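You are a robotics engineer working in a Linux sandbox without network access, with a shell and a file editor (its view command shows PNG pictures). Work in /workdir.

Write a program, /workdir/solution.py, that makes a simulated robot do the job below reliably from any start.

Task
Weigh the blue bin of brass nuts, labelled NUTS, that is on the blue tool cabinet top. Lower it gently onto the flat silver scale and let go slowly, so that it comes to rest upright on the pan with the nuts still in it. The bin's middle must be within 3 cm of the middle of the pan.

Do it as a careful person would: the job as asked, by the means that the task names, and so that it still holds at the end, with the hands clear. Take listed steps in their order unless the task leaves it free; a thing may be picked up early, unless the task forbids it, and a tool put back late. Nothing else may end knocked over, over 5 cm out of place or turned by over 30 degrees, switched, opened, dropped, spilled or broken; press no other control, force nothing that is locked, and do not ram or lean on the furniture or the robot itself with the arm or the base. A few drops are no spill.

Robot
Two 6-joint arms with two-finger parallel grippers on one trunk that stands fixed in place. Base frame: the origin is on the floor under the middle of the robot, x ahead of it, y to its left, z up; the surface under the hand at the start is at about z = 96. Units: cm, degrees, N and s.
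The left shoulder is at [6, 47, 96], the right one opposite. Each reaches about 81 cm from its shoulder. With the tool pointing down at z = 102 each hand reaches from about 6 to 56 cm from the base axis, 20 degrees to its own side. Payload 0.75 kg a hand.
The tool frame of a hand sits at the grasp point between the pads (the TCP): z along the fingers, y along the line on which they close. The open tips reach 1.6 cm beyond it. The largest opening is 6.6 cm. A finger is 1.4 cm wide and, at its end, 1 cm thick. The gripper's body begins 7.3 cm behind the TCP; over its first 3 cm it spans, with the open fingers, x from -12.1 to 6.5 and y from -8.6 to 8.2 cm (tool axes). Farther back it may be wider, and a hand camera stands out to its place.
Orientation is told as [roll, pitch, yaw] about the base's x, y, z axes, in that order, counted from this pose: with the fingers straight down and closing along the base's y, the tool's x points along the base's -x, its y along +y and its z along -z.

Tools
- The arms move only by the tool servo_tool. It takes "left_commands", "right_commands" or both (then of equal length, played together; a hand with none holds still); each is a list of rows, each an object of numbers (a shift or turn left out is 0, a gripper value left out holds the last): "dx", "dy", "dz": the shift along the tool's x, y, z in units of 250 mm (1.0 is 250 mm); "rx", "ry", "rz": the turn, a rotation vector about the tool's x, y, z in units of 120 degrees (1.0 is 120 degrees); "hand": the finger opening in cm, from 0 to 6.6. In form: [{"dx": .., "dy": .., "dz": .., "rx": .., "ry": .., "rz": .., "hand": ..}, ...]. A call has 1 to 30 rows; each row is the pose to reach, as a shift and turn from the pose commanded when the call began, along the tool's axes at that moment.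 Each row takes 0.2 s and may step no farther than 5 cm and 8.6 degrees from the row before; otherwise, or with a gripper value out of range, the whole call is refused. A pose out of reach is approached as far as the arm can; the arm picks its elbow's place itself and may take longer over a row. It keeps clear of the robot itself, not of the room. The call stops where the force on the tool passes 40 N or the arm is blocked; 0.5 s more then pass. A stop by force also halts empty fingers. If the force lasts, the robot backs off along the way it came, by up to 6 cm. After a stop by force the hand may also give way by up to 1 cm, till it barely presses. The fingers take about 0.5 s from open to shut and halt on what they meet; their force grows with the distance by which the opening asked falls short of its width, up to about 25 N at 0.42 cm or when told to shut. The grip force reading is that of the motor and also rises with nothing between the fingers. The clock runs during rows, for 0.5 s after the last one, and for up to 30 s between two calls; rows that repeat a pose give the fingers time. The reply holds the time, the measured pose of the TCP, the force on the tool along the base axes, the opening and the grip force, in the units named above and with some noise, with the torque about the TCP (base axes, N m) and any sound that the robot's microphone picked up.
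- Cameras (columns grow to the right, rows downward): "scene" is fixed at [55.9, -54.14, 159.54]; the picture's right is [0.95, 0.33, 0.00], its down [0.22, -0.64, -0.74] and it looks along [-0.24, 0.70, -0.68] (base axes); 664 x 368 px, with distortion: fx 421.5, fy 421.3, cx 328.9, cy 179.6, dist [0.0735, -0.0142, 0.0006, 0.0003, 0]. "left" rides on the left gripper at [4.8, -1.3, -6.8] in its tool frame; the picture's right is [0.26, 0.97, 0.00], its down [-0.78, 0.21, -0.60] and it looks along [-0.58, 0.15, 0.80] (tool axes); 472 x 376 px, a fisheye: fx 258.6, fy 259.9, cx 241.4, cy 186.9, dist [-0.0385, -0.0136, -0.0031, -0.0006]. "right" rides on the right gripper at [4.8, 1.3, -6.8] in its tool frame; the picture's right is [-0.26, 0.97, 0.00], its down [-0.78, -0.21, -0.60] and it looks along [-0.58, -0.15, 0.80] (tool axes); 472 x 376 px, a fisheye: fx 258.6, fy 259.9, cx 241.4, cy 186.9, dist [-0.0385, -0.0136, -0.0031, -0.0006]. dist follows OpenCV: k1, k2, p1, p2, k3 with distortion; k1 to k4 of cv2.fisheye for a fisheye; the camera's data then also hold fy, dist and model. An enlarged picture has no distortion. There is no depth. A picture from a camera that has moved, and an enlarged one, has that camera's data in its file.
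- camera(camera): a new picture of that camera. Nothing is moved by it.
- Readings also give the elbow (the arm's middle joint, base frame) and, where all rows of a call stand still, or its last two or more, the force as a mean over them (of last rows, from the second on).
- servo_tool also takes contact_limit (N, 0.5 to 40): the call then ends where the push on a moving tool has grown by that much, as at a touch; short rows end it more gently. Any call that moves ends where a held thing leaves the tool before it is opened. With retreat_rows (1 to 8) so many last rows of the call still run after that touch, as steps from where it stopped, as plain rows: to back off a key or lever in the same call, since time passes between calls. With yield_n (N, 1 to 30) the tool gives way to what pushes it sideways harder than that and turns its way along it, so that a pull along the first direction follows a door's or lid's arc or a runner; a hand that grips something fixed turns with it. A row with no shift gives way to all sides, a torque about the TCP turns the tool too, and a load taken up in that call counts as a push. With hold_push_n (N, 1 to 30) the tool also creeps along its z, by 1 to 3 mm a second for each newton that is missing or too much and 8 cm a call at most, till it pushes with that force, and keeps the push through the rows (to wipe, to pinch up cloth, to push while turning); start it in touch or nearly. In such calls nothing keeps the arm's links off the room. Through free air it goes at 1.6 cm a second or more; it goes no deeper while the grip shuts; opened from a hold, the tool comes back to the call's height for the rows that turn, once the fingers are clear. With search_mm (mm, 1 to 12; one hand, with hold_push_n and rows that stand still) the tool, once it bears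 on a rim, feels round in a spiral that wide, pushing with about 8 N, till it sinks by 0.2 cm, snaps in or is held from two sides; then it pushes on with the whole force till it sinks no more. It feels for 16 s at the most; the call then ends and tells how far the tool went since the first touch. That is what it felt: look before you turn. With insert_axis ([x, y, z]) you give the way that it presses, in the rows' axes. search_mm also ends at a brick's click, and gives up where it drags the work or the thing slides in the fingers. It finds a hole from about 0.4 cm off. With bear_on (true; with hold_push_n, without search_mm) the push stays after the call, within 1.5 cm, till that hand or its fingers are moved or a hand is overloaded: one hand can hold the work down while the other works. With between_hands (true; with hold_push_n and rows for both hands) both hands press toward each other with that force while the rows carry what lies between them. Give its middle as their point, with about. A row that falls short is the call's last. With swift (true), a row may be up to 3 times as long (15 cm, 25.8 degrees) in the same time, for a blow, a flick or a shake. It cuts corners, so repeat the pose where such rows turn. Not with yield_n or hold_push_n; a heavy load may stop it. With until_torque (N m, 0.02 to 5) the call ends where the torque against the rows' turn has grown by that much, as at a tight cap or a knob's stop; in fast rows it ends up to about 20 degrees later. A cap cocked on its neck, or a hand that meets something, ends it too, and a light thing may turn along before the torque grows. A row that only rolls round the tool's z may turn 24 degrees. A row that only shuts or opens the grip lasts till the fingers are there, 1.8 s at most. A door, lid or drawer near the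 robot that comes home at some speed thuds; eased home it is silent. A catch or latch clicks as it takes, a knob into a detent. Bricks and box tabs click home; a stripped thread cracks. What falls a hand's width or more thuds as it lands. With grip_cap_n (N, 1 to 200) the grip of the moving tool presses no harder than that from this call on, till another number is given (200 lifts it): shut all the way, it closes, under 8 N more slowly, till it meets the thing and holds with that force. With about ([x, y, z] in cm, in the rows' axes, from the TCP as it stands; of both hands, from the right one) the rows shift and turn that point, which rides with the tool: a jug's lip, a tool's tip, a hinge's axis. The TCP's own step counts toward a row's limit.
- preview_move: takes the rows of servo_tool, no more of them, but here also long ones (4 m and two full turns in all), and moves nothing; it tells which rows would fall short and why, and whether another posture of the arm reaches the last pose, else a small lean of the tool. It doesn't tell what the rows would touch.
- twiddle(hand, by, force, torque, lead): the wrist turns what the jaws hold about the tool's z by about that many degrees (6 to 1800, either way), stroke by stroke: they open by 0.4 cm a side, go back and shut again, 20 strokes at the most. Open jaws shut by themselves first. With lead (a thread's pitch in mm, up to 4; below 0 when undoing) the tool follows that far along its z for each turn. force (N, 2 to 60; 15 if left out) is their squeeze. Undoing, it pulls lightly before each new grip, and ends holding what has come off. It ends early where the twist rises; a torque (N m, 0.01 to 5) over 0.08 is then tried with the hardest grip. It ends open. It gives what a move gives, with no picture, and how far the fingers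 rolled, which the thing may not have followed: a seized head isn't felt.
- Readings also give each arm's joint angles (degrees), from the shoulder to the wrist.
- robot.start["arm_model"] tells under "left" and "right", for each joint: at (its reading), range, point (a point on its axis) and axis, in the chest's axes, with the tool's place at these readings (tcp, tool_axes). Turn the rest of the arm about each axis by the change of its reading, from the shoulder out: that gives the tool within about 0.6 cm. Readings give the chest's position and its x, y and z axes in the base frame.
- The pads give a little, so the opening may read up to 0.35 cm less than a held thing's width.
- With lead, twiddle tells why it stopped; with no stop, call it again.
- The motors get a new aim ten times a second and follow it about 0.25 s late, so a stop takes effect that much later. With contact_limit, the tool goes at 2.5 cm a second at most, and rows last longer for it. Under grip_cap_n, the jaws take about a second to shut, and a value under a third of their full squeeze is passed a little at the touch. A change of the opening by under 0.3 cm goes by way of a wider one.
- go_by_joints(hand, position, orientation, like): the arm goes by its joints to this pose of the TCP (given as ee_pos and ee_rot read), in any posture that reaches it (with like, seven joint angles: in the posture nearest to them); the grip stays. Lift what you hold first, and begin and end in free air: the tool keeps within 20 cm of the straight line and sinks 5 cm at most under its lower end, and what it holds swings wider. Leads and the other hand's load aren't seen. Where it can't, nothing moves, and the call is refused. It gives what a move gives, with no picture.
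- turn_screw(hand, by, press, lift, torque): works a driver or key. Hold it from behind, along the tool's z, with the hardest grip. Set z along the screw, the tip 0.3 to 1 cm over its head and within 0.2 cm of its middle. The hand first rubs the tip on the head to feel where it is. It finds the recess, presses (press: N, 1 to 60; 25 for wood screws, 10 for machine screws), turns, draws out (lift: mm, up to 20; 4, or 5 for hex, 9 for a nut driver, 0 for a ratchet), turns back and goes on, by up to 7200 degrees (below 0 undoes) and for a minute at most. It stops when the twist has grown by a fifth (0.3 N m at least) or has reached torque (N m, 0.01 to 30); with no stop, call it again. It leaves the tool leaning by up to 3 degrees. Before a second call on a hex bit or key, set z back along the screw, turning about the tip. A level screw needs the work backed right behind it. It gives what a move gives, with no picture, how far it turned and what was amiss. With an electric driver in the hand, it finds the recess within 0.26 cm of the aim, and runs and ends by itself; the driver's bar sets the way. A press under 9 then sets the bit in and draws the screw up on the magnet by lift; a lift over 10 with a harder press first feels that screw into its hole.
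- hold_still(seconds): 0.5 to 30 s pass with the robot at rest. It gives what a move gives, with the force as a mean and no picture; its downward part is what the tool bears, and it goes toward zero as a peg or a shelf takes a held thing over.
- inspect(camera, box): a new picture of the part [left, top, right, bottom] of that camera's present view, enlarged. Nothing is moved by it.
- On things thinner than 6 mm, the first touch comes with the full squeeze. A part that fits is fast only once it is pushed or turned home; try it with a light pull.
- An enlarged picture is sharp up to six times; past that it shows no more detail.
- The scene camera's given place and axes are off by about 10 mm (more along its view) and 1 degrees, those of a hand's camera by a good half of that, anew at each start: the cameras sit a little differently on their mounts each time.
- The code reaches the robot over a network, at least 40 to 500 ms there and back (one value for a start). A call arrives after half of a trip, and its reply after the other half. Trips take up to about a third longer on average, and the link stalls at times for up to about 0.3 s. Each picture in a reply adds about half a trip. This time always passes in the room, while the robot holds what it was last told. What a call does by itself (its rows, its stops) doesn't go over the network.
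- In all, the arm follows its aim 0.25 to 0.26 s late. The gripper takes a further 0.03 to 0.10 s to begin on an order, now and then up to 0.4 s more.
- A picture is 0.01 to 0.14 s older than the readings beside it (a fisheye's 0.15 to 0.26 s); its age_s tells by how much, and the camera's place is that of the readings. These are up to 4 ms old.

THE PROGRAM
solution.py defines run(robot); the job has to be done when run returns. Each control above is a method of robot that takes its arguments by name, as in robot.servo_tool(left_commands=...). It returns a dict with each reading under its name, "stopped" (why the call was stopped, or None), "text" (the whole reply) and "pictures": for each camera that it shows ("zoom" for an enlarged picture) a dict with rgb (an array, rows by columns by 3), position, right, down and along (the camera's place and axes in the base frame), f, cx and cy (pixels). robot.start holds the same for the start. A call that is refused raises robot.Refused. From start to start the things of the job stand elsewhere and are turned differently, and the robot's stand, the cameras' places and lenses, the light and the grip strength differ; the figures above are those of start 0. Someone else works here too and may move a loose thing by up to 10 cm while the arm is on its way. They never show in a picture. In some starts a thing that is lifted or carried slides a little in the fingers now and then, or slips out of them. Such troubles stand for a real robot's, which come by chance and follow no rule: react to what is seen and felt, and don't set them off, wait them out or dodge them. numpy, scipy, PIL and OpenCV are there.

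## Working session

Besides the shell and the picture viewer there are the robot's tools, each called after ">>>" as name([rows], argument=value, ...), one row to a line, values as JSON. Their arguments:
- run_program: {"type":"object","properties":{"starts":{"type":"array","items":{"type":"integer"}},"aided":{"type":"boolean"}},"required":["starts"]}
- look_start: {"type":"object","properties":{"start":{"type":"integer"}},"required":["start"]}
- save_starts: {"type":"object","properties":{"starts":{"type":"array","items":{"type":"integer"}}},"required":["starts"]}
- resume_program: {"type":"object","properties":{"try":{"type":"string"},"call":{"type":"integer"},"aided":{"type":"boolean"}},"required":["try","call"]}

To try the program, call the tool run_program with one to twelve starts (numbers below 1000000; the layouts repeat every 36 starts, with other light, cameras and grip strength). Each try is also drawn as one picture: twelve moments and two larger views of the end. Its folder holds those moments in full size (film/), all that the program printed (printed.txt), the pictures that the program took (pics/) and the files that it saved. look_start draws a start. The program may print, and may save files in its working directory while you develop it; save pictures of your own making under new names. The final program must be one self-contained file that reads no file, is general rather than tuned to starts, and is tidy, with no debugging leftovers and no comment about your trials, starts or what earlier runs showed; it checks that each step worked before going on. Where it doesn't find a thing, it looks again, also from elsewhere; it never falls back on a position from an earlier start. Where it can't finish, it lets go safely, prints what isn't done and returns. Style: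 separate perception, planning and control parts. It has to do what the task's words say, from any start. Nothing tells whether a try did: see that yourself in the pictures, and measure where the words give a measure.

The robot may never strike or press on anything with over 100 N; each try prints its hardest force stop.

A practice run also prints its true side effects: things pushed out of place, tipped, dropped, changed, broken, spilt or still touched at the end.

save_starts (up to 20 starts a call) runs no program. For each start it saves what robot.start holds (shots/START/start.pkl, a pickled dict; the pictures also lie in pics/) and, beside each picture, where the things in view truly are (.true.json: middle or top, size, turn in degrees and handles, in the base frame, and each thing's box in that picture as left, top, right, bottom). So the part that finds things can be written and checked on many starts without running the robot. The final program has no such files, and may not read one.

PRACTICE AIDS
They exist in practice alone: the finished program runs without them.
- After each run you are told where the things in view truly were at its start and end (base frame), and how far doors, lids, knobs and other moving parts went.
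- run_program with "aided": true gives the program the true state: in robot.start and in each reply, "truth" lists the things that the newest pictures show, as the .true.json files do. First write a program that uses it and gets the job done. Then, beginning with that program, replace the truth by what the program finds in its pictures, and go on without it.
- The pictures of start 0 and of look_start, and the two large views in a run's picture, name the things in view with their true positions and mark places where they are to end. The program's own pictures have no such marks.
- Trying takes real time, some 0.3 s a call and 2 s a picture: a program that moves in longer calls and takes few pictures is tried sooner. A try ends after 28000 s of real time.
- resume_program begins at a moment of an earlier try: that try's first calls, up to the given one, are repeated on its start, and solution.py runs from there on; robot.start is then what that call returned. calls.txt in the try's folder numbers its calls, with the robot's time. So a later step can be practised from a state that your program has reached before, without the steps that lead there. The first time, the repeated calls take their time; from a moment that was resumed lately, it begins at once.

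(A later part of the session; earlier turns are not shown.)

View /workdir/pics/ends022.png

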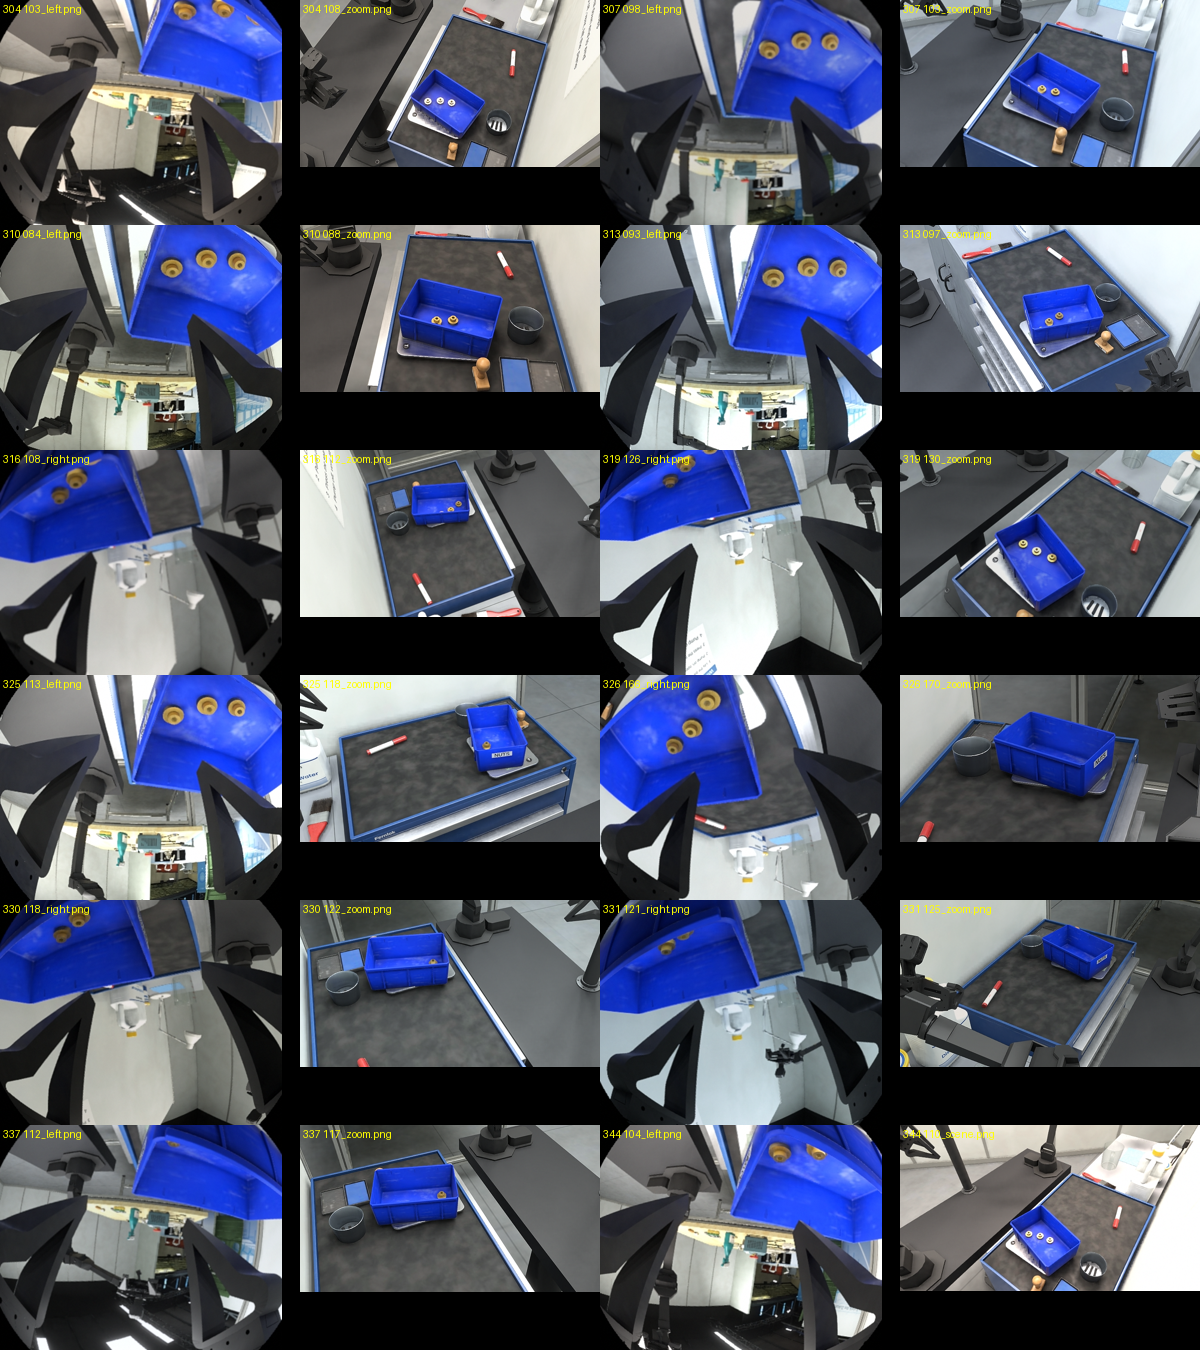

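>>> run_program(starts=[360,363,364,365,368,369,370,371,372,374,375,377])

```text
start 360: the program ran to its end; ended at 144 s after 97 calls; force stops 0; side effects: none; picture: runs/023_start360/film.png
truly, at the start (base frame, cm): blue parts bin middle [39.0, 18.5, 100.4], turned -90.0 degrees; kitchen scale pan top [41.8, -14.4, 97.8], turned -90.0 degrees; brass thumb nut middle [31.4, 16.2, 97.2], turned -80.0 degrees; kitchen scale tare button middle [31.4, -19.9, 97.9], slid to -0.0 (shut 0.0, open 0.2); brass thumb nut middle [35.0, 19.4, 97.2], turned -85.0 degrees; kitchen scale middle [40.0, -14.4, 96.9], turned -90.0 degrees; brass thumb nut middle [39.1, 21.2, 97.2], turned -96.0 degrees; top blue tool cabinet drawer middle [38.1, -7.0, 84.1], slid to 0.0 (shut 0.0, open 37.5); rubber stamp middle [50.0, -27.4, 99.9], turned -80.0 degrees; paint brush middle [39.0, 36.0, 90.8], turned -10.0 degrees; scrap tin middle [62.0, -11.4, 99.0], turned -90.0 degrees; marker pen middle [60.0, 18.6, 96.9], turned -78.0 degrees; ink pad middle [62.0, -26.4, 96.8], turned -90.0 degrees
truly, at the end (base frame, cm): blue parts bin middle [42.3, -13.1, 102.2], turned -105.0 degrees; kitchen scale pan top [41.8, -14.4, 97.8], turned -90.0 degrees; kitchen scale tare button middle [31.4, -19.9, 97.9], slid to -0.0 (shut 0.0, open 0.2); rubber stamp middle [50.0, -27.4, 99.9], turned -80.0 degrees; brass thumb nut middle [34.4, -13.3, 99.0], turned -95.0 degrees; kitchen scale middle [40.0, -14.4, 96.9], turned -90.0 degrees; brass thumb nut middle [38.7, -11.2, 99.0], turned -100.0 degrees; brass thumb nut middle [43.1, -10.4, 99.0], turned -111.0 degrees; ink pad middle [62.0, -26.4, 96.8], turned -90.0 degrees
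truly, parts that move: kitchen scale tare button slides from 0 (shut) to 2 (open) mm: -0 at the start, -0 to -0 on the way, -0 at the end; top blue tool cabinet drawer slides from 0 (shut) to 375 (open) mm: 0 at the start, 0 to 0 on the way, 0 at the end; second blue tool cabinet drawer slides from 0 (shut) to 375 (open) mm: 0 at the start, 0 to 0 on the way, 0 at the end
The bin stands on the pan with its nuts, and the hands are clear.

start 363: the program ran to its end; ended at 217 s after 126 calls; force stops 0; side effects: none; picture: runs/023_start363/film.png
truly, at the start (base frame, cm): blue parts bin middle [43.8, 32.0, 100.4], turned -90.0 degrees; kitchen scale pan top [41.8, 13.3, 97.8], turned -90.0 degrees; brass thumb nut middle [39.8, 32.9, 97.2], turned -85.0 degrees; brass thumb nut middle [36.2, 29.7, 97.2], turned -80.0 degrees; brass thumb nut middle [43.9, 34.7, 97.2], turned -96.0 degrees; kitchen scale middle [40.0, 13.3, 96.9], turned -90.0 degrees; top blue tool cabinet drawer middle [38.1, 28.0, 84.1], slid to 0.0 (shut 0.0, open 37.5); marker pen middle [60.0, 46.3, 96.9], turned -78.0 degrees; kitchen scale tare button middle [31.4, 7.8, 97.9], slid to -0.0 (shut 0.0, open 0.2); scrap tin middle [62.0, 16.3, 99.0], turned -90.0 degrees; paint brush middle [39.0, 71.0, 90.8], turned -10.0 degrees; rubber stamp middle [50.0, 0.3, 99.9], turned -80.0 degrees
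truly, at the end (base frame, cm): blue parts bin middle [42.4, 14.5, 102.2], turned -105.0 degrees; kitchen scale pan top [41.8, 13.3, 97.8], turned -90.0 degrees; marker pen middle [60.0, 46.3, 96.9], turned -78.0 degrees; brass thumb nut middle [43.4, 16.9, 99.0], turned -112.0 degrees; brass thumb nut middle [38.9, 16.3, 99.0], turned -99.0 degrees; brass thumb nut middle [34.4, 14.2, 99.0], turned -94.0 degrees; kitchen scale middle [40.0, 13.3, 96.9], turned -90.0 degrees; rubber stamp middle [50.0, 0.3, 99.9], turned -80.0 degrees; lid middle [62.0, 75.0, 116.0], turned -90.0 degrees; scrap tin middle [62.0, 16.3, 99.0], turned -90.0 degrees; top blue tool cabinet drawer middle [38.1, 28.0, 84.1], slid to 0.0 (shut 0.0, open 37.5); kitchen scale tare button middle [31.4, 7.8, 97.9], slid to -0.0 (shut 0.0, open 0.2)
truly, parts that move: top blue tool cabinet drawer slides from 0 (shut) to 375 (open) mm: 0 at the start, 0 to 0 on the way, 0 at the end; kitchen scale tare button slides from 0 (shut) to 2 (open) mm: -0 at the start, -0 to -0 on the way, -0 at the end; second blue tool cabinet drawer slides from 0 (shut) to 375 (open) mm: 0 at the start, 0 to 0 on the way, 0 at the end
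Setback: the bin has slid too far in the fingers.
The bin stands on the pan with its nuts, and the hands are clear.

start 364: the program ran to its end; ended at 150 s after 85 calls; force stops 0; side effects: none; picture: runs/023_start364/film.png
truly, at the start (base frame, cm): blue parts bin middle [48.8, 15.7, 100.4], turned -90.0 degrees; kitchen scale pan top [51.8, -7.2, 97.8], turned -90.0 degrees; kitchen scale tare button middle [41.4, -12.7, 97.9], slid to -0.0 (shut 0.0, open 0.2); kitchen scale middle [50.0, -7.2, 96.9], turned -90.0 degrees; brass thumb nut middle [41.2, 13.4, 97.2], turned -80.0 degrees; measuring jug middle [48.0, 69.0, 97.2], turned -70.0 degrees; brass thumb nut middle [44.8, 16.6, 97.2], turned -85.0 degrees; brass thumb nut middle [48.9, 18.4, 97.2], turned -96.0 degrees; rubber stamp middle [60.0, -20.2, 99.9], turned -80.0 degrees; paint brush middle [49.0, 51.0, 90.8], turned -10.0 degrees; top blue tool cabinet drawer middle [48.1, 8.0, 84.1], slid to 0.0 (shut 0.0, open 37.5)
truly, at the end (base frame, cm): blue parts bin middle [52.3, -6.0, 102.2], turned -105.0 degrees; kitchen scale pan top [51.8, -7.2, 97.8], turned -90.0 degrees
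truly, parts that move: kitchen scale tare button slides from 0 (shut) to 2 (open) mm: -0 at the start, -0 to -0 on the way, -0 at the end; top blue tool cabinet drawer slides from 0 (shut) to 375 (open) mm: 0 at the start, 0 to 0 on the way, 0 at the end; second blue tool cabinet drawer slides from 0 (shut) to 375 (open) mm: 0 at the start, 0 to 0 on the way, 0 at the end
The bin stands on the pan with its nuts, and the hands are clear.

start 365: the program ran to its end; ended at 146 s after 89 calls; force stops 0; side effects: none; picture: runs/023_start365/film.png
truly, at the start (base frame, cm): blue parts bin middle [42.4, 13.7, 100.4], turned -90.0 degrees; kitchen scale pan top [41.8, -13.8, 97.8], turned -90.0 degrees; kitchen scale tare button middle [31.4, -19.3, 97.9], slid to -0.0 (shut 0.0, open 0.2); kitchen scale middle [40.0, -13.8, 96.9], turned -90.0 degrees; measuring jug middle [38.0, 54.0, 97.2], turned -70.0 degrees; rubber stamp middle [50.0, -26.8, 99.9], turned -80.0 degrees; top blue tool cabinet drawer middle [38.1, -7.0, 84.1], slid to 0.0 (shut 0.0, open 37.5); brass thumb nut middle [38.4, 14.6, 97.2], turned -85.0 degrees; blue polishing cloth middle [50.3, 75.3, 90.1]; scrap tin middle [62.0, -10.8, 99.0], turned -90.0 degrees; paint brush middle [39.0, 36.0, 90.8], turned -10.0 degrees; ink pad middle [62.0, -25.8, 96.8], turned -90.0 degrees; lid middle [64.0, 57.5, 100.6], turned -90.0 degrees; parts wash tub middle [64.0, 57.5, 95.4], turned -90.0 degrees; lid middle [62.0, 40.0, 116.0], turned -90.0 degrees
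truly, at the end (base frame, cm): blue parts bin middle [42.3, -12.2, 102.2], turned -105.0 degrees; kitchen scale pan top [41.8, -13.8, 97.8], turned -90.0 degrees; lid middle [62.0, 40.0, 116.0], turned -90.0 degrees; distilled water jug middle [62.0, 40.0, 103.4], turned -90.0 degrees; kitchen scale tare button middle [31.4, -19.3, 97.9], slid to -0.0 (shut 0.0, open 0.2); brass thumb nut middle [34.4, -12.5, 99.0], turned -95.0 degrees; paint brush middle [39.0, 36.0, 90.8], turned -10.0 degrees; marker pen middle [60.0, 19.2, 96.9], turned -78.0 degrees; rubber stamp middle [50.0, -26.8, 99.9], turned -80.0 degrees; kitchen scale middle [40.0, -13.8, 96.9], turned -90.0 degrees; brass thumb nut middle [38.7, -10.2, 99.0], turned -99.0 degrees; measuring jug middle [38.0, 54.0, 97.2], turned -70.0 degrees; brass thumb nut middle [43.2, -9.3, 99.0], turned -110.0 degrees; lid middle [64.0, 57.5, 100.6], turned -90.0 degrees; parts wash tub middle [64.0, 57.5, 95.4], turned -90.0 degrees; ink pad middle [62.0, -25.8, 96.8], turned -90.0 degrees
truly, parts that move: kitchen scale tare button slides from 0 (shut) to 2 (open) mm: -0 at the start, -0 to -0 on the way, -0 at the end; top blue tool cabinet drawer slides from 0 (shut) to 375 (open) mm: 0 at the start, 0 to 0 on the way, 0 at the end; second blue tool cabinet drawer slides from 0 (shut) to 375 (open) mm: 0 at the start, 0 to 0 on the way, 0 at the end
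The bin stands on the pan with its nuts, and the hands are clear.

start 368: the program ran to its end; ended at 119 s after 87 calls; force stops 0; side effects: none; picture: runs/023_start368/film.png
truly, at the start (base frame, cm): blue parts bin middle [45.9, -4.6, 100.4], turned -90.0 degrees; kitchen scale pan top [46.8, -27.9, 97.8], turned -90.0 degrees; kitchen scale tare button middle [36.4, -33.4, 97.9], slid to -0.0 (shut 0.0, open 0.2); kitchen scale middle [45.0, -27.9, 96.9], turned -90.0 degrees; measuring jug middle [43.0, 49.0, 97.2], turned -70.0 degrees; rubber stamp middle [55.0, -40.9, 99.9], turned -80.0 degrees; paint brush middle [44.0, 31.0, 90.8], turned -10.0 degrees; brass thumb nut middle [41.9, -3.7, 97.2], turned -85.0 degrees; brass thumb nut middle [46.0, -1.9, 97.2], turned -96.0 degrees; ink pad middle [67.0, -39.1, 96.8], turned -90.0 degrees; lid middle [67.0, 35.0, 116.0], turned -90.0 degrees; top blue tool cabinet drawer middle [43.1, -12.0, 84.1], slid to 0.0 (shut 0.0, open 37.5); scrap tin middle [67.0, -24.9, 99.0], turned -90.0 degrees; distilled water jug middle [67.0, 35.0, 103.4], turned -90.0 degrees; lid middle [69.0, 52.5, 100.6], turned -90.0 degrees; blue polishing cloth middle [55.3, 70.3, 90.1]
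truly, at the end (base frame, cm): blue parts bin middle [47.3, -26.7, 102.2], turned -104.0 degrees; kitchen scale pan top [46.8, -27.9, 97.8], turned -90.0 degrees; kitchen scale tare button middle [36.4, -33.4, 97.9], slid to -0.0 (shut 0.0, open 0.2); rubber stamp middle [55.0, -40.9, 99.9], turned -80.0 degrees; kitchen scale middle [45.0, -27.9, 96.9], turned -90.0 degrees; brass thumb nut middle [43.5, -24.9, 99.0], turned -99.0 degrees; lid middle [67.0, 35.0, 116.0], turned -90.0 degrees; brass thumb nut middle [47.9, -24.1, 99.0], turned -110.0 degrees; paint brush middle [44.0, 31.0, 90.8], turned -10.0 degrees; measuring jug middle [43.0, 49.0, 97.2], turned -70.0 degrees; ink pad middle [67.0, -39.1, 96.8], turned -90.0 degrees; distilled water jug middle [67.0, 35.0, 103.4], turned -90.0 degrees; scrap tin middle [67.0, -24.9, 99.0], turned -90.0 degrees; marker pen middle [65.0, 5.1, 96.9], turned -78.0 degrees; lid middle [69.0, 52.5, 100.6], turned -90.0 degrees
truly, parts that move: kitchen scale tare button slides from 0 (shut) to 2 (open) mm: -0 at the start, -0 to -0 on the way, -0 at the end; top blue tool cabinet drawer slides from 0 (shut) to 375 (open) mm: 0 at the start, 0 to 0 on the way, 0 at the end; second blue tool cabinet drawer slides from 0 (shut) to 375 (open) mm: 0 at the start, 0 to 0 on the way, 0 at the end
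The bin stands on the pan with its nuts, and the hands are clear.

start 369: the program ran to its end; ended at 148 s after 104 calls; force stops 0; side effects: none; picture: runs/023_start369/film.png
truly, at the start (base frame, cm): blue parts bin middle [43.6, 4.9, 100.4], turned -90.0 degrees; kitchen scale pan top [41.8, -31.1, 97.8], turned -90.0 degrees; kitchen scale tare button middle [31.4, -36.6, 97.9], slid to -0.0 (shut 0.0, open 0.2); kitchen scale middle [40.0, -31.1, 96.9], turned -90.0 degrees; measuring jug middle [38.0, 44.0, 97.2], turned -70.0 degrees; rubber stamp middle [50.0, -44.1, 99.9], turned -80.0 degrees; top blue tool cabinet drawer middle [38.1, -17.0, 84.1], slid to 0.0 (shut 0.0, open 37.5); paint brush middle [39.0, 26.0, 90.8], turned -10.0 degrees; scrap tin middle [62.0, -28.1, 99.0], turned -90.0 degrees; brass thumb nut middle [36.0, 2.6, 97.2], turned -80.0 degrees; lid middle [62.0, 30.0, 116.0], turned -90.0 degrees; lid middle [64.0, 47.5, 100.6], turned -90.0 degrees; blue polishing cloth middle [50.3, 65.3, 90.1]; ink pad middle [62.0, -43.1, 96.8], turned -90.0 degrees; distilled water jug middle [62.0, 30.0, 103.4], turned -90.0 degrees; parts wash tub middle [64.0, 47.5, 95.4], turned -90.0 degrees
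truly, at the end (base frame, cm): blue parts bin middle [42.4, -29.5, 102.2], turned -106.0 degrees; kitchen scale pan top [41.8, -31.1, 97.8], turned -90.0 degrees; kitchen scale tare button middle [31.4, -36.6, 97.9], slid to -0.0 (shut 0.0, open 0.2)
truly, parts that move: kitchen scale tare button slides from 0 (shut) to 2 (open) mm: -0 at the start, -0 to -0 on the way, -0 at the end; top blue tool cabinet drawer slides from 0 (shut) to 375 (open) mm: 0 at the start, 0 to 0 on the way, 0 at the end; second blue tool cabinet drawer slides from 0 (shut) to 375 (open) mm: 0 at the start, 0 to 0 on the way, 0 at the end
The bin stands on the pan with its nuts, and the hands are clear.

start 370: the program ran to its end; ended at 139 s after 77 calls; force stops 0; side effects: none; picture: runs/023_start370/film.png
truly, at the start (base frame, cm): blue parts bin middle [44.8, -1.0, 100.4], turned -90.0 degrees; kitchen scale pan top [46.8, -21.1, 97.8], turned -90.0 degrees; kitchen scale tare button middle [36.4, -26.6, 97.9], slid to -0.0 (shut 0.0, open 0.2); brass thumb nut middle [37.2, -3.3, 97.2], turned -80.0 degrees; brass thumb nut middle [40.8, -0.1, 97.2], turned -85.0 degrees; kitchen scale middle [45.0, -21.1, 96.9], turned -90.0 degrees; brass thumb nut middle [44.9, 1.7, 97.2], turned -96.0 degrees; rubber stamp middle [55.0, -34.1, 99.9], turned -80.0 degrees; top blue tool cabinet drawer middle [43.1, -7.0, 84.1], slid to 0.0 (shut 0.0, open 37.5); ink pad middle [67.0, -33.1, 96.8], turned -90.0 degrees; seal offcut middle [65.4, -18.1, 96.7], turned -90.0 degrees; scrap tin middle [67.0, -18.1, 99.0], turned -90.0 degrees; paint brush middle [44.0, 36.0, 90.8], turned -10.0 degrees; marker pen middle [65.0, 11.9, 96.9], turned -78.0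 degrees; seal offcut middle [67.0, -18.1, 96.7], turned -84.0 degrees; seal offcut middle [68.6, -18.1, 96.7], turned -78.0 degrees
truly, at the end (base frame, cm): blue parts bin middle [47.2, -19.7, 102.2], turned -105.0 degrees; kitchen scale pan top [46.8, -21.1, 97.8], turned -90.0 degrees; lid middle [67.0, 40.0, 116.0], turned -90.0 degrees; measuring jug middle [43.0, 54.0, 97.2], turned -70.0 degrees; paint brush middle [44.0, 36.0, 90.8], turned -10.0 degrees; distilled water jug middle [67.0, 40.0, 103.4], turned -90.0 degrees; kitchen scale tare button middle [36.4, -26.6, 97.9], slid to -0.0 (shut 0.0, open 0.2); brass thumb nut middle [39.2, -19.9, 99.0], turned -95.0 degrees; brass thumb nut middle [43.5, -17.8, 99.0], turned -100.0 degrees; kitchen scale middle [45.0, -21.1, 96.9], turned -90.0 degrees; lid middle [69.0, 57.5, 100.6], turned -90.0 degrees
truly, parts that move: kitchen scale tare button slides from 0 (shut) to 2 (open) mm: -0 at the start, -0 to -0 on the way, -0 at the end; top blue tool cabinet drawer slides from 0 (shut) to 375 (open) mm: 0 at the start, 0 to 0 on the way, 0 at the end; second blue tool cabinet drawer slides from 0 (shut) to 375 (open) mm: 0 at the start, 0 to 0 on the way, 0 at the end
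The bin stands on the pan with its nuts, and the hands are clear.

start 371: the program ran to its end; ended at 151 s after 104 calls; force stops 0; side effects: none; picture: runs/023_start371/film.png
truly, at the start (base frame, cm): blue parts bin middle [48.6, 25.9, 100.4], turned -90.0 degrees; kitchen scale pan top [46.8, -11.7, 97.8], turned -90.0 degrees; kitchen scale tare button middle [36.4, -17.2, 97.9], slid to -0.0 (shut 0.0, open 0.2); kitchen scale middle [45.0, -11.7, 96.9], turned -90.0 degrees; measuring jug middle [43.0, 64.0, 97.2], turned -70.0 degrees; rubber stamp middle [55.0, -24.7, 99.9], turned -80.0 degrees; top blue tool cabinet drawer middle [43.1, 3.0, 84.1], slid to 0.0 (shut 0.0, open 37.5); paint brush middle [44.0, 46.0, 90.8], turned -10.0 degrees; scrap tin middle [67.0, -8.7, 99.0], turned -90.0 degrees; brass thumb nut middle [44.6, 26.8, 97.2], turned -85.0 degrees; blue polishing cloth middle [55.3, 85.3, 90.1]; ink pad middle [67.0, -23.7, 96.8], turned -90.0 degrees
truly, at the end (base frame, cm): blue parts bin middle [47.1, -10.5, 102.2], turned -104.0 degrees; kitchen scale pan top [46.8, -11.7, 97.8], turned -90.0 degrees; kitchen scale tare button middle [36.4, -17.2, 97.9], slid to -0.0 (shut 0.0, open 0.2); rubber stamp middle [55.0, -24.7, 99.9], turned -80.0 degrees; kitchen scale middle [45.0, -11.7, 96.9], turned -90.0 degrees; brass thumb nut middle [43.4, -8.5, 99.0], turned -98.0 degrees; brass thumb nut middle [47.9, -7.5, 99.0], turned -109.0 degrees; ink pad middle [67.0, -23.7, 96.8], turned -90.0 degrees
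truly, parts that move: kitchen scale tare button slides from 0 (shut) to 2 (open) mm: -0 at the start, -0 to -0 on the way, -0 at the end; top blue tool cabinet drawer slides from 0 (shut) to 375 (open) mm: 0 at the start, 0 to 0 on the way, 0 at the end; second blue tool cabinet drawer slides from 0 (shut) to 375 (open) mm: 0 at the start, 0 to 0 on the way, 0 at the end
The bin stands on the pan with its nuts, and the hands are clear.

start 372: the program ran to its end; ended at 124 s after 92 calls; force stops 0; side effects: none; picture: runs/023_start372/film.png
truly, at the start (base frame, cm): blue parts bin middle [39.5, 17.5, 100.4], turned -90.0 degrees; kitchen scale pan top [41.8, -13.4, 97.8], turned -90.0 degrees; kitchen scale tare button middle [31.4, -18.9, 97.9], slid to -0.0 (shut 0.0, open 0.2); kitchen scale middle [40.0, -13.4, 96.9], turned -90.0 degrees; measuring jug middle [38.0, 54.0, 97.2], turned -70.0 degrees; brass thumb nut middle [31.9, 15.2, 97.2], turned -80.0 degrees; top blue tool cabinet drawer middle [38.1, -7.0, 84.1], slid to 0.0 (shut 0.0, open 37.5); rubber stamp middle [50.0, -26.4, 99.9], turned -80.0 degrees; brass thumb nut middle [35.5, 18.4, 97.2], turned -85.0 degrees; brass thumb nut middle [39.6, 20.2, 97.2], turned -96.0 degrees; blue polishing cloth middle [50.3, 75.3, 90.1]; scrap tin middle [62.0, -10.4, 99.0], turned -90.0 degrees; ink pad middle [62.0, -25.4, 96.8], turned -90.0 degrees; paint brush middle [39.0, 36.0, 90.8], turned -10.0 degrees; lid middle [64.0, 57.5, 100.6], turned -90.0 degrees
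truly, at the end (base frame, cm): blue parts bin middle [42.4, -11.9, 102.2], turned -105.0 degrees; kitchen scale pan top [41.8, -13.4, 97.8], turned -90.0 degrees; lid middle [62.0, 40.0, 116.0], turned -90.0 degrees; distilled water jug middle [62.0, 40.0, 103.4], turned -90.0 degrees; kitchen scale tare button middle [31.4, -18.9, 97.9], slid to -0.0 (shut 0.0, open 0.2); rubber stamp middle [50.0, -26.4, 99.9], turned -80.0 degrees; paint brush middle [39.0, 36.0, 90.8], turned -10.0 degrees; marker pen middle [60.0, 19.1, 96.9], turned -78.0 degrees; measuring jug middle [38.0, 54.0, 97.2], turned -70.0 degrees; brass thumb nut middle [34.4, -12.2, 99.0], turned -95.0 degrees; kitchen scale middle [40.0, -13.4, 96.9], turned -90.0 degrees; brass thumb nut middle [38.8, -10.1, 99.0], turned -100.0 degrees; lid middle [64.0, 57.5, 100.6], turned -90.0 degrees; brass thumb nut middle [43.1, -9.3, 99.0], turned -111.0 degrees; ink pad middle [62.0, -25.4, 96.8], turned -90.0 degrees; parts wash tub middle [64.0, 57.5, 95.4], turned -90.0 degrees
truly, parts that move: kitchen scale tare button slides from 0 (shut) to 2 (open) mm: -0 at the start, -0 to -0 on the way, -0 at the end; top blue tool cabinet drawer slides from 0 (shut) to 375 (open) mm: 0 at the start, 0 to 0 on the way, 0 at the end; second blue tool cabinet drawer slides from 0 (shut) to 375 (open) mm: 0 at the start, 0 to 0 on the way, 0 at the end
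The bin stands on the pan with its nuts, and the hands are clear.

start 374: the program ran to its end; ended at 139 s after 97 calls; force stops 0; side effects: none; picture: runs/023_start374/film.png
truly, at the start (base frame, cm): blue parts bin middle [42.7, 38.8, 100.4], turned -90.0 degrees; kitchen scale pan top [41.8, 3.0, 97.8], turned -90.0 degrees; brass thumb nut middle [35.1, 36.5, 97.2], turned -80.0 degrees; brass thumb nut middle [38.7, 39.7, 97.2], turned -85.0 degrees; brass thumb nut middle [42.8, 41.5, 97.2], turned -96.0 degrees; marker pen middle [60.0, 36.0, 96.9], turned -78.0 degrees; paint brush middle [39.0, 61.0, 90.8], turned -10.0 degrees; top blue tool cabinet drawer middle [38.1, 18.0, 84.1], slid to 0.0 (shut 0.0, open 37.5); kitchen scale middle [40.0, 3.0, 96.9], turned -90.0 degrees; lid middle [62.0, 65.0, 116.0], turned -90.0 degrees; kitchen scale tare button middle [31.4, -2.5, 97.9], slid to -0.0 (shut 0.0, open 0.2); distilled water jug middle [62.0, 65.0, 103.4], turned -90.0 degrees
truly, at the end (base frame, cm): blue parts bin middle [42.3, 4.1, 102.2], turned -105.0 degrees; kitchen scale pan top [41.8, 3.0, 97.8], turned -90.0 degrees; kitchen scale tare button middle [31.4, -2.5, 97.9], slid to -0.0 (shut 0.0, open 0.2); brass thumb nut middle [34.5, 3.9, 99.0], turned -95.0 degrees; brass thumb nut middle [38.8, 6.0, 99.0], turned -100.0 degrees; kitchen scale middle [40.0, 3.0, 96.9], turned -90.0 degrees
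truly, parts that move: top blue tool cabinet drawer slides from 0 (shut) to 375 (open) mm: 0 at the start, 0 to 0 on the way, 0 at the end; kitchen scale tare button slides from 0 (shut) to 2 (open) mm: -0 at the start, -0 to -0 on the way, -0 at the end; second blue tool cabinet drawer slides from 0 (shut) to 375 (open) mm: 0 at the start, 0 to 0 on the way, 0 at the end
The bin stands on the pan with its nuts, and the hands are clear.

start 375: the program ran to its end; ended at 154 s after 102 calls; force stops 0; side effects: none; picture: runs/023_start375/film.png
truly, at the start (base frame, cm): blue parts bin middle [46.0, 34.0, 100.4], turned -90.0 degrees; kitchen scale pan top [46.8, -2.0, 97.8], turned -90.0 degrees; brass thumb nut middle [38.4, 31.7, 97.2], turned -80.0 degrees; brass thumb nut middle [42.0, 34.9, 97.2], turned -85.0 degrees; brass thumb nut middle [46.1, 36.7, 97.2], turned -96.0 degrees; kitchen scale middle [45.0, -2.0, 96.9], turned -90.0 degrees; kitchen scale tare button middle [36.4, -7.5, 97.9], slid to -0.0 (shut 0.0, open 0.2); top blue tool cabinet drawer middle [43.1, 13.0, 84.1], slid to 0.0 (shut 0.0, open 37.5); marker pen middle [65.0, 31.0, 96.9], turned -78.0 degrees; rubber stamp middle [55.0, -15.0, 99.9], turned -80.0 degrees
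truly, at the end (base frame, cm): blue parts bin middle [47.3, -0.6, 102.2], turned -104.0 degrees; kitchen scale pan top [46.8, -2.0, 97.8], turned -90.0 degrees; brass thumb nut middle [39.4, -0.9, 99.0], turned -94.0 degrees; kitchen scale tare button middle [36.4, -7.5, 97.9], slid to -0.0 (shut 0.0, open 0.2); brass thumb nut middle [43.6, 1.3, 99.0], turned -99.0 degrees; rubber stamp middle [55.0, -15.0, 99.9], turned -80.0 degrees; kitchen scale middle [45.0, -2.0, 96.9], turned -90.0 degrees; brass thumb nut middle [48.0, 2.0, 99.0], turned -110.0 degrees
truly, parts that move: kitchen scale tare button slides from 0 (shut) to 2 (open) mm: -0 at the start, -0 to -0 on the way, -0 at the end; top blue tool cabinet drawer slides from 0 (shut) to 375 (open) mm: 0 at the start, 0 to 0 on the way, 0 at the end; second blue tool cabinet drawer slides from 0 (shut) to 375 (open) mm: 0 at the start, 0 to 0 on the way, 0 at the end
The bin stands on the pan with its nuts, and the hands are clear.

start 377: the program ran to its end; ended at 131 s after 98 calls; force stops 0; side effects: none; picture: runs/023_start377/film.png
truly, at the start (base frame, cm): blue parts bin middle [42.0, 27.3, 100.4], turned -90.0 degrees; kitchen scale pan top [41.8, -6.4, 97.8], turned -90.0 degrees; brass thumb nut middle [34.4, 25.0, 97.2], turned -80.0 degrees; brass thumb nut middle [38.0, 28.2, 97.2], turned -85.0 degrees; brass thumb nut middle [42.1, 30.0, 97.2], turned -96.0 degrees; top blue tool cabinet drawer middle [38.1, 8.0, 84.1], slid to 0.0 (shut 0.0, open 37.5); kitchen scale middle [40.0, -6.4, 96.9], turned -90.0 degrees; marker pen middle [60.0, 26.6, 96.9], turned -78.0 degrees; rubber stamp middle [50.0, -19.4, 99.9], turned -80.0 degrees; kitchen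 scale tare button middle [31.4, -11.9, 97.9], slid to -0.0 (shut 0.0, open 0.2); paint brush middle [39.0, 51.0, 90.8], turned -10.0 degrees
truly, at the end (base frame, cm): blue parts bin middle [42.3, -5.1, 102.2], turned -105.0 degrees; kitchen scale pan top [41.8, -6.4, 97.8], turned -90.0 degrees; kitchen scale tare button middle [31.4, -11.9, 97.9], slid to -0.0 (shut 0.0, open 0.2); brass thumb nut middle [34.2, -5.3, 99.0], turned -95.0 degrees; rubber stamp middle [50.0, -19.4, 99.9], turned -80.0 degrees; brass thumb nut middle [38.5, -3.2, 99.0], turned -100.0 degrees; kitchen scale middle [40.0, -6.4, 96.9], turned -90.0 degrees; brass thumb nut middle [42.9, -2.5, 99.0], turned -111.0 degrees; ink pad middle [62.0, -18.4, 96.8], turned -90.0 degrees
truly, parts that move: top blue tool cabinet drawer slides from 0 (shut) to 375 (open) mm: 0 at the start, 0 to 0 on the way, 0 at the end; kitchen scale tare button slides from 0 (shut) to 2 (open) mm: -0 at the start, -0 to -0 on the way, -0 at the end; second blue tool cabinet drawer slides from 0 (shut) to 375 (open) mm: 0 at the start, 0 to 0 on the way, 0 at the end
The bin stands on the pan with its nuts, and the hands are clear.
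```

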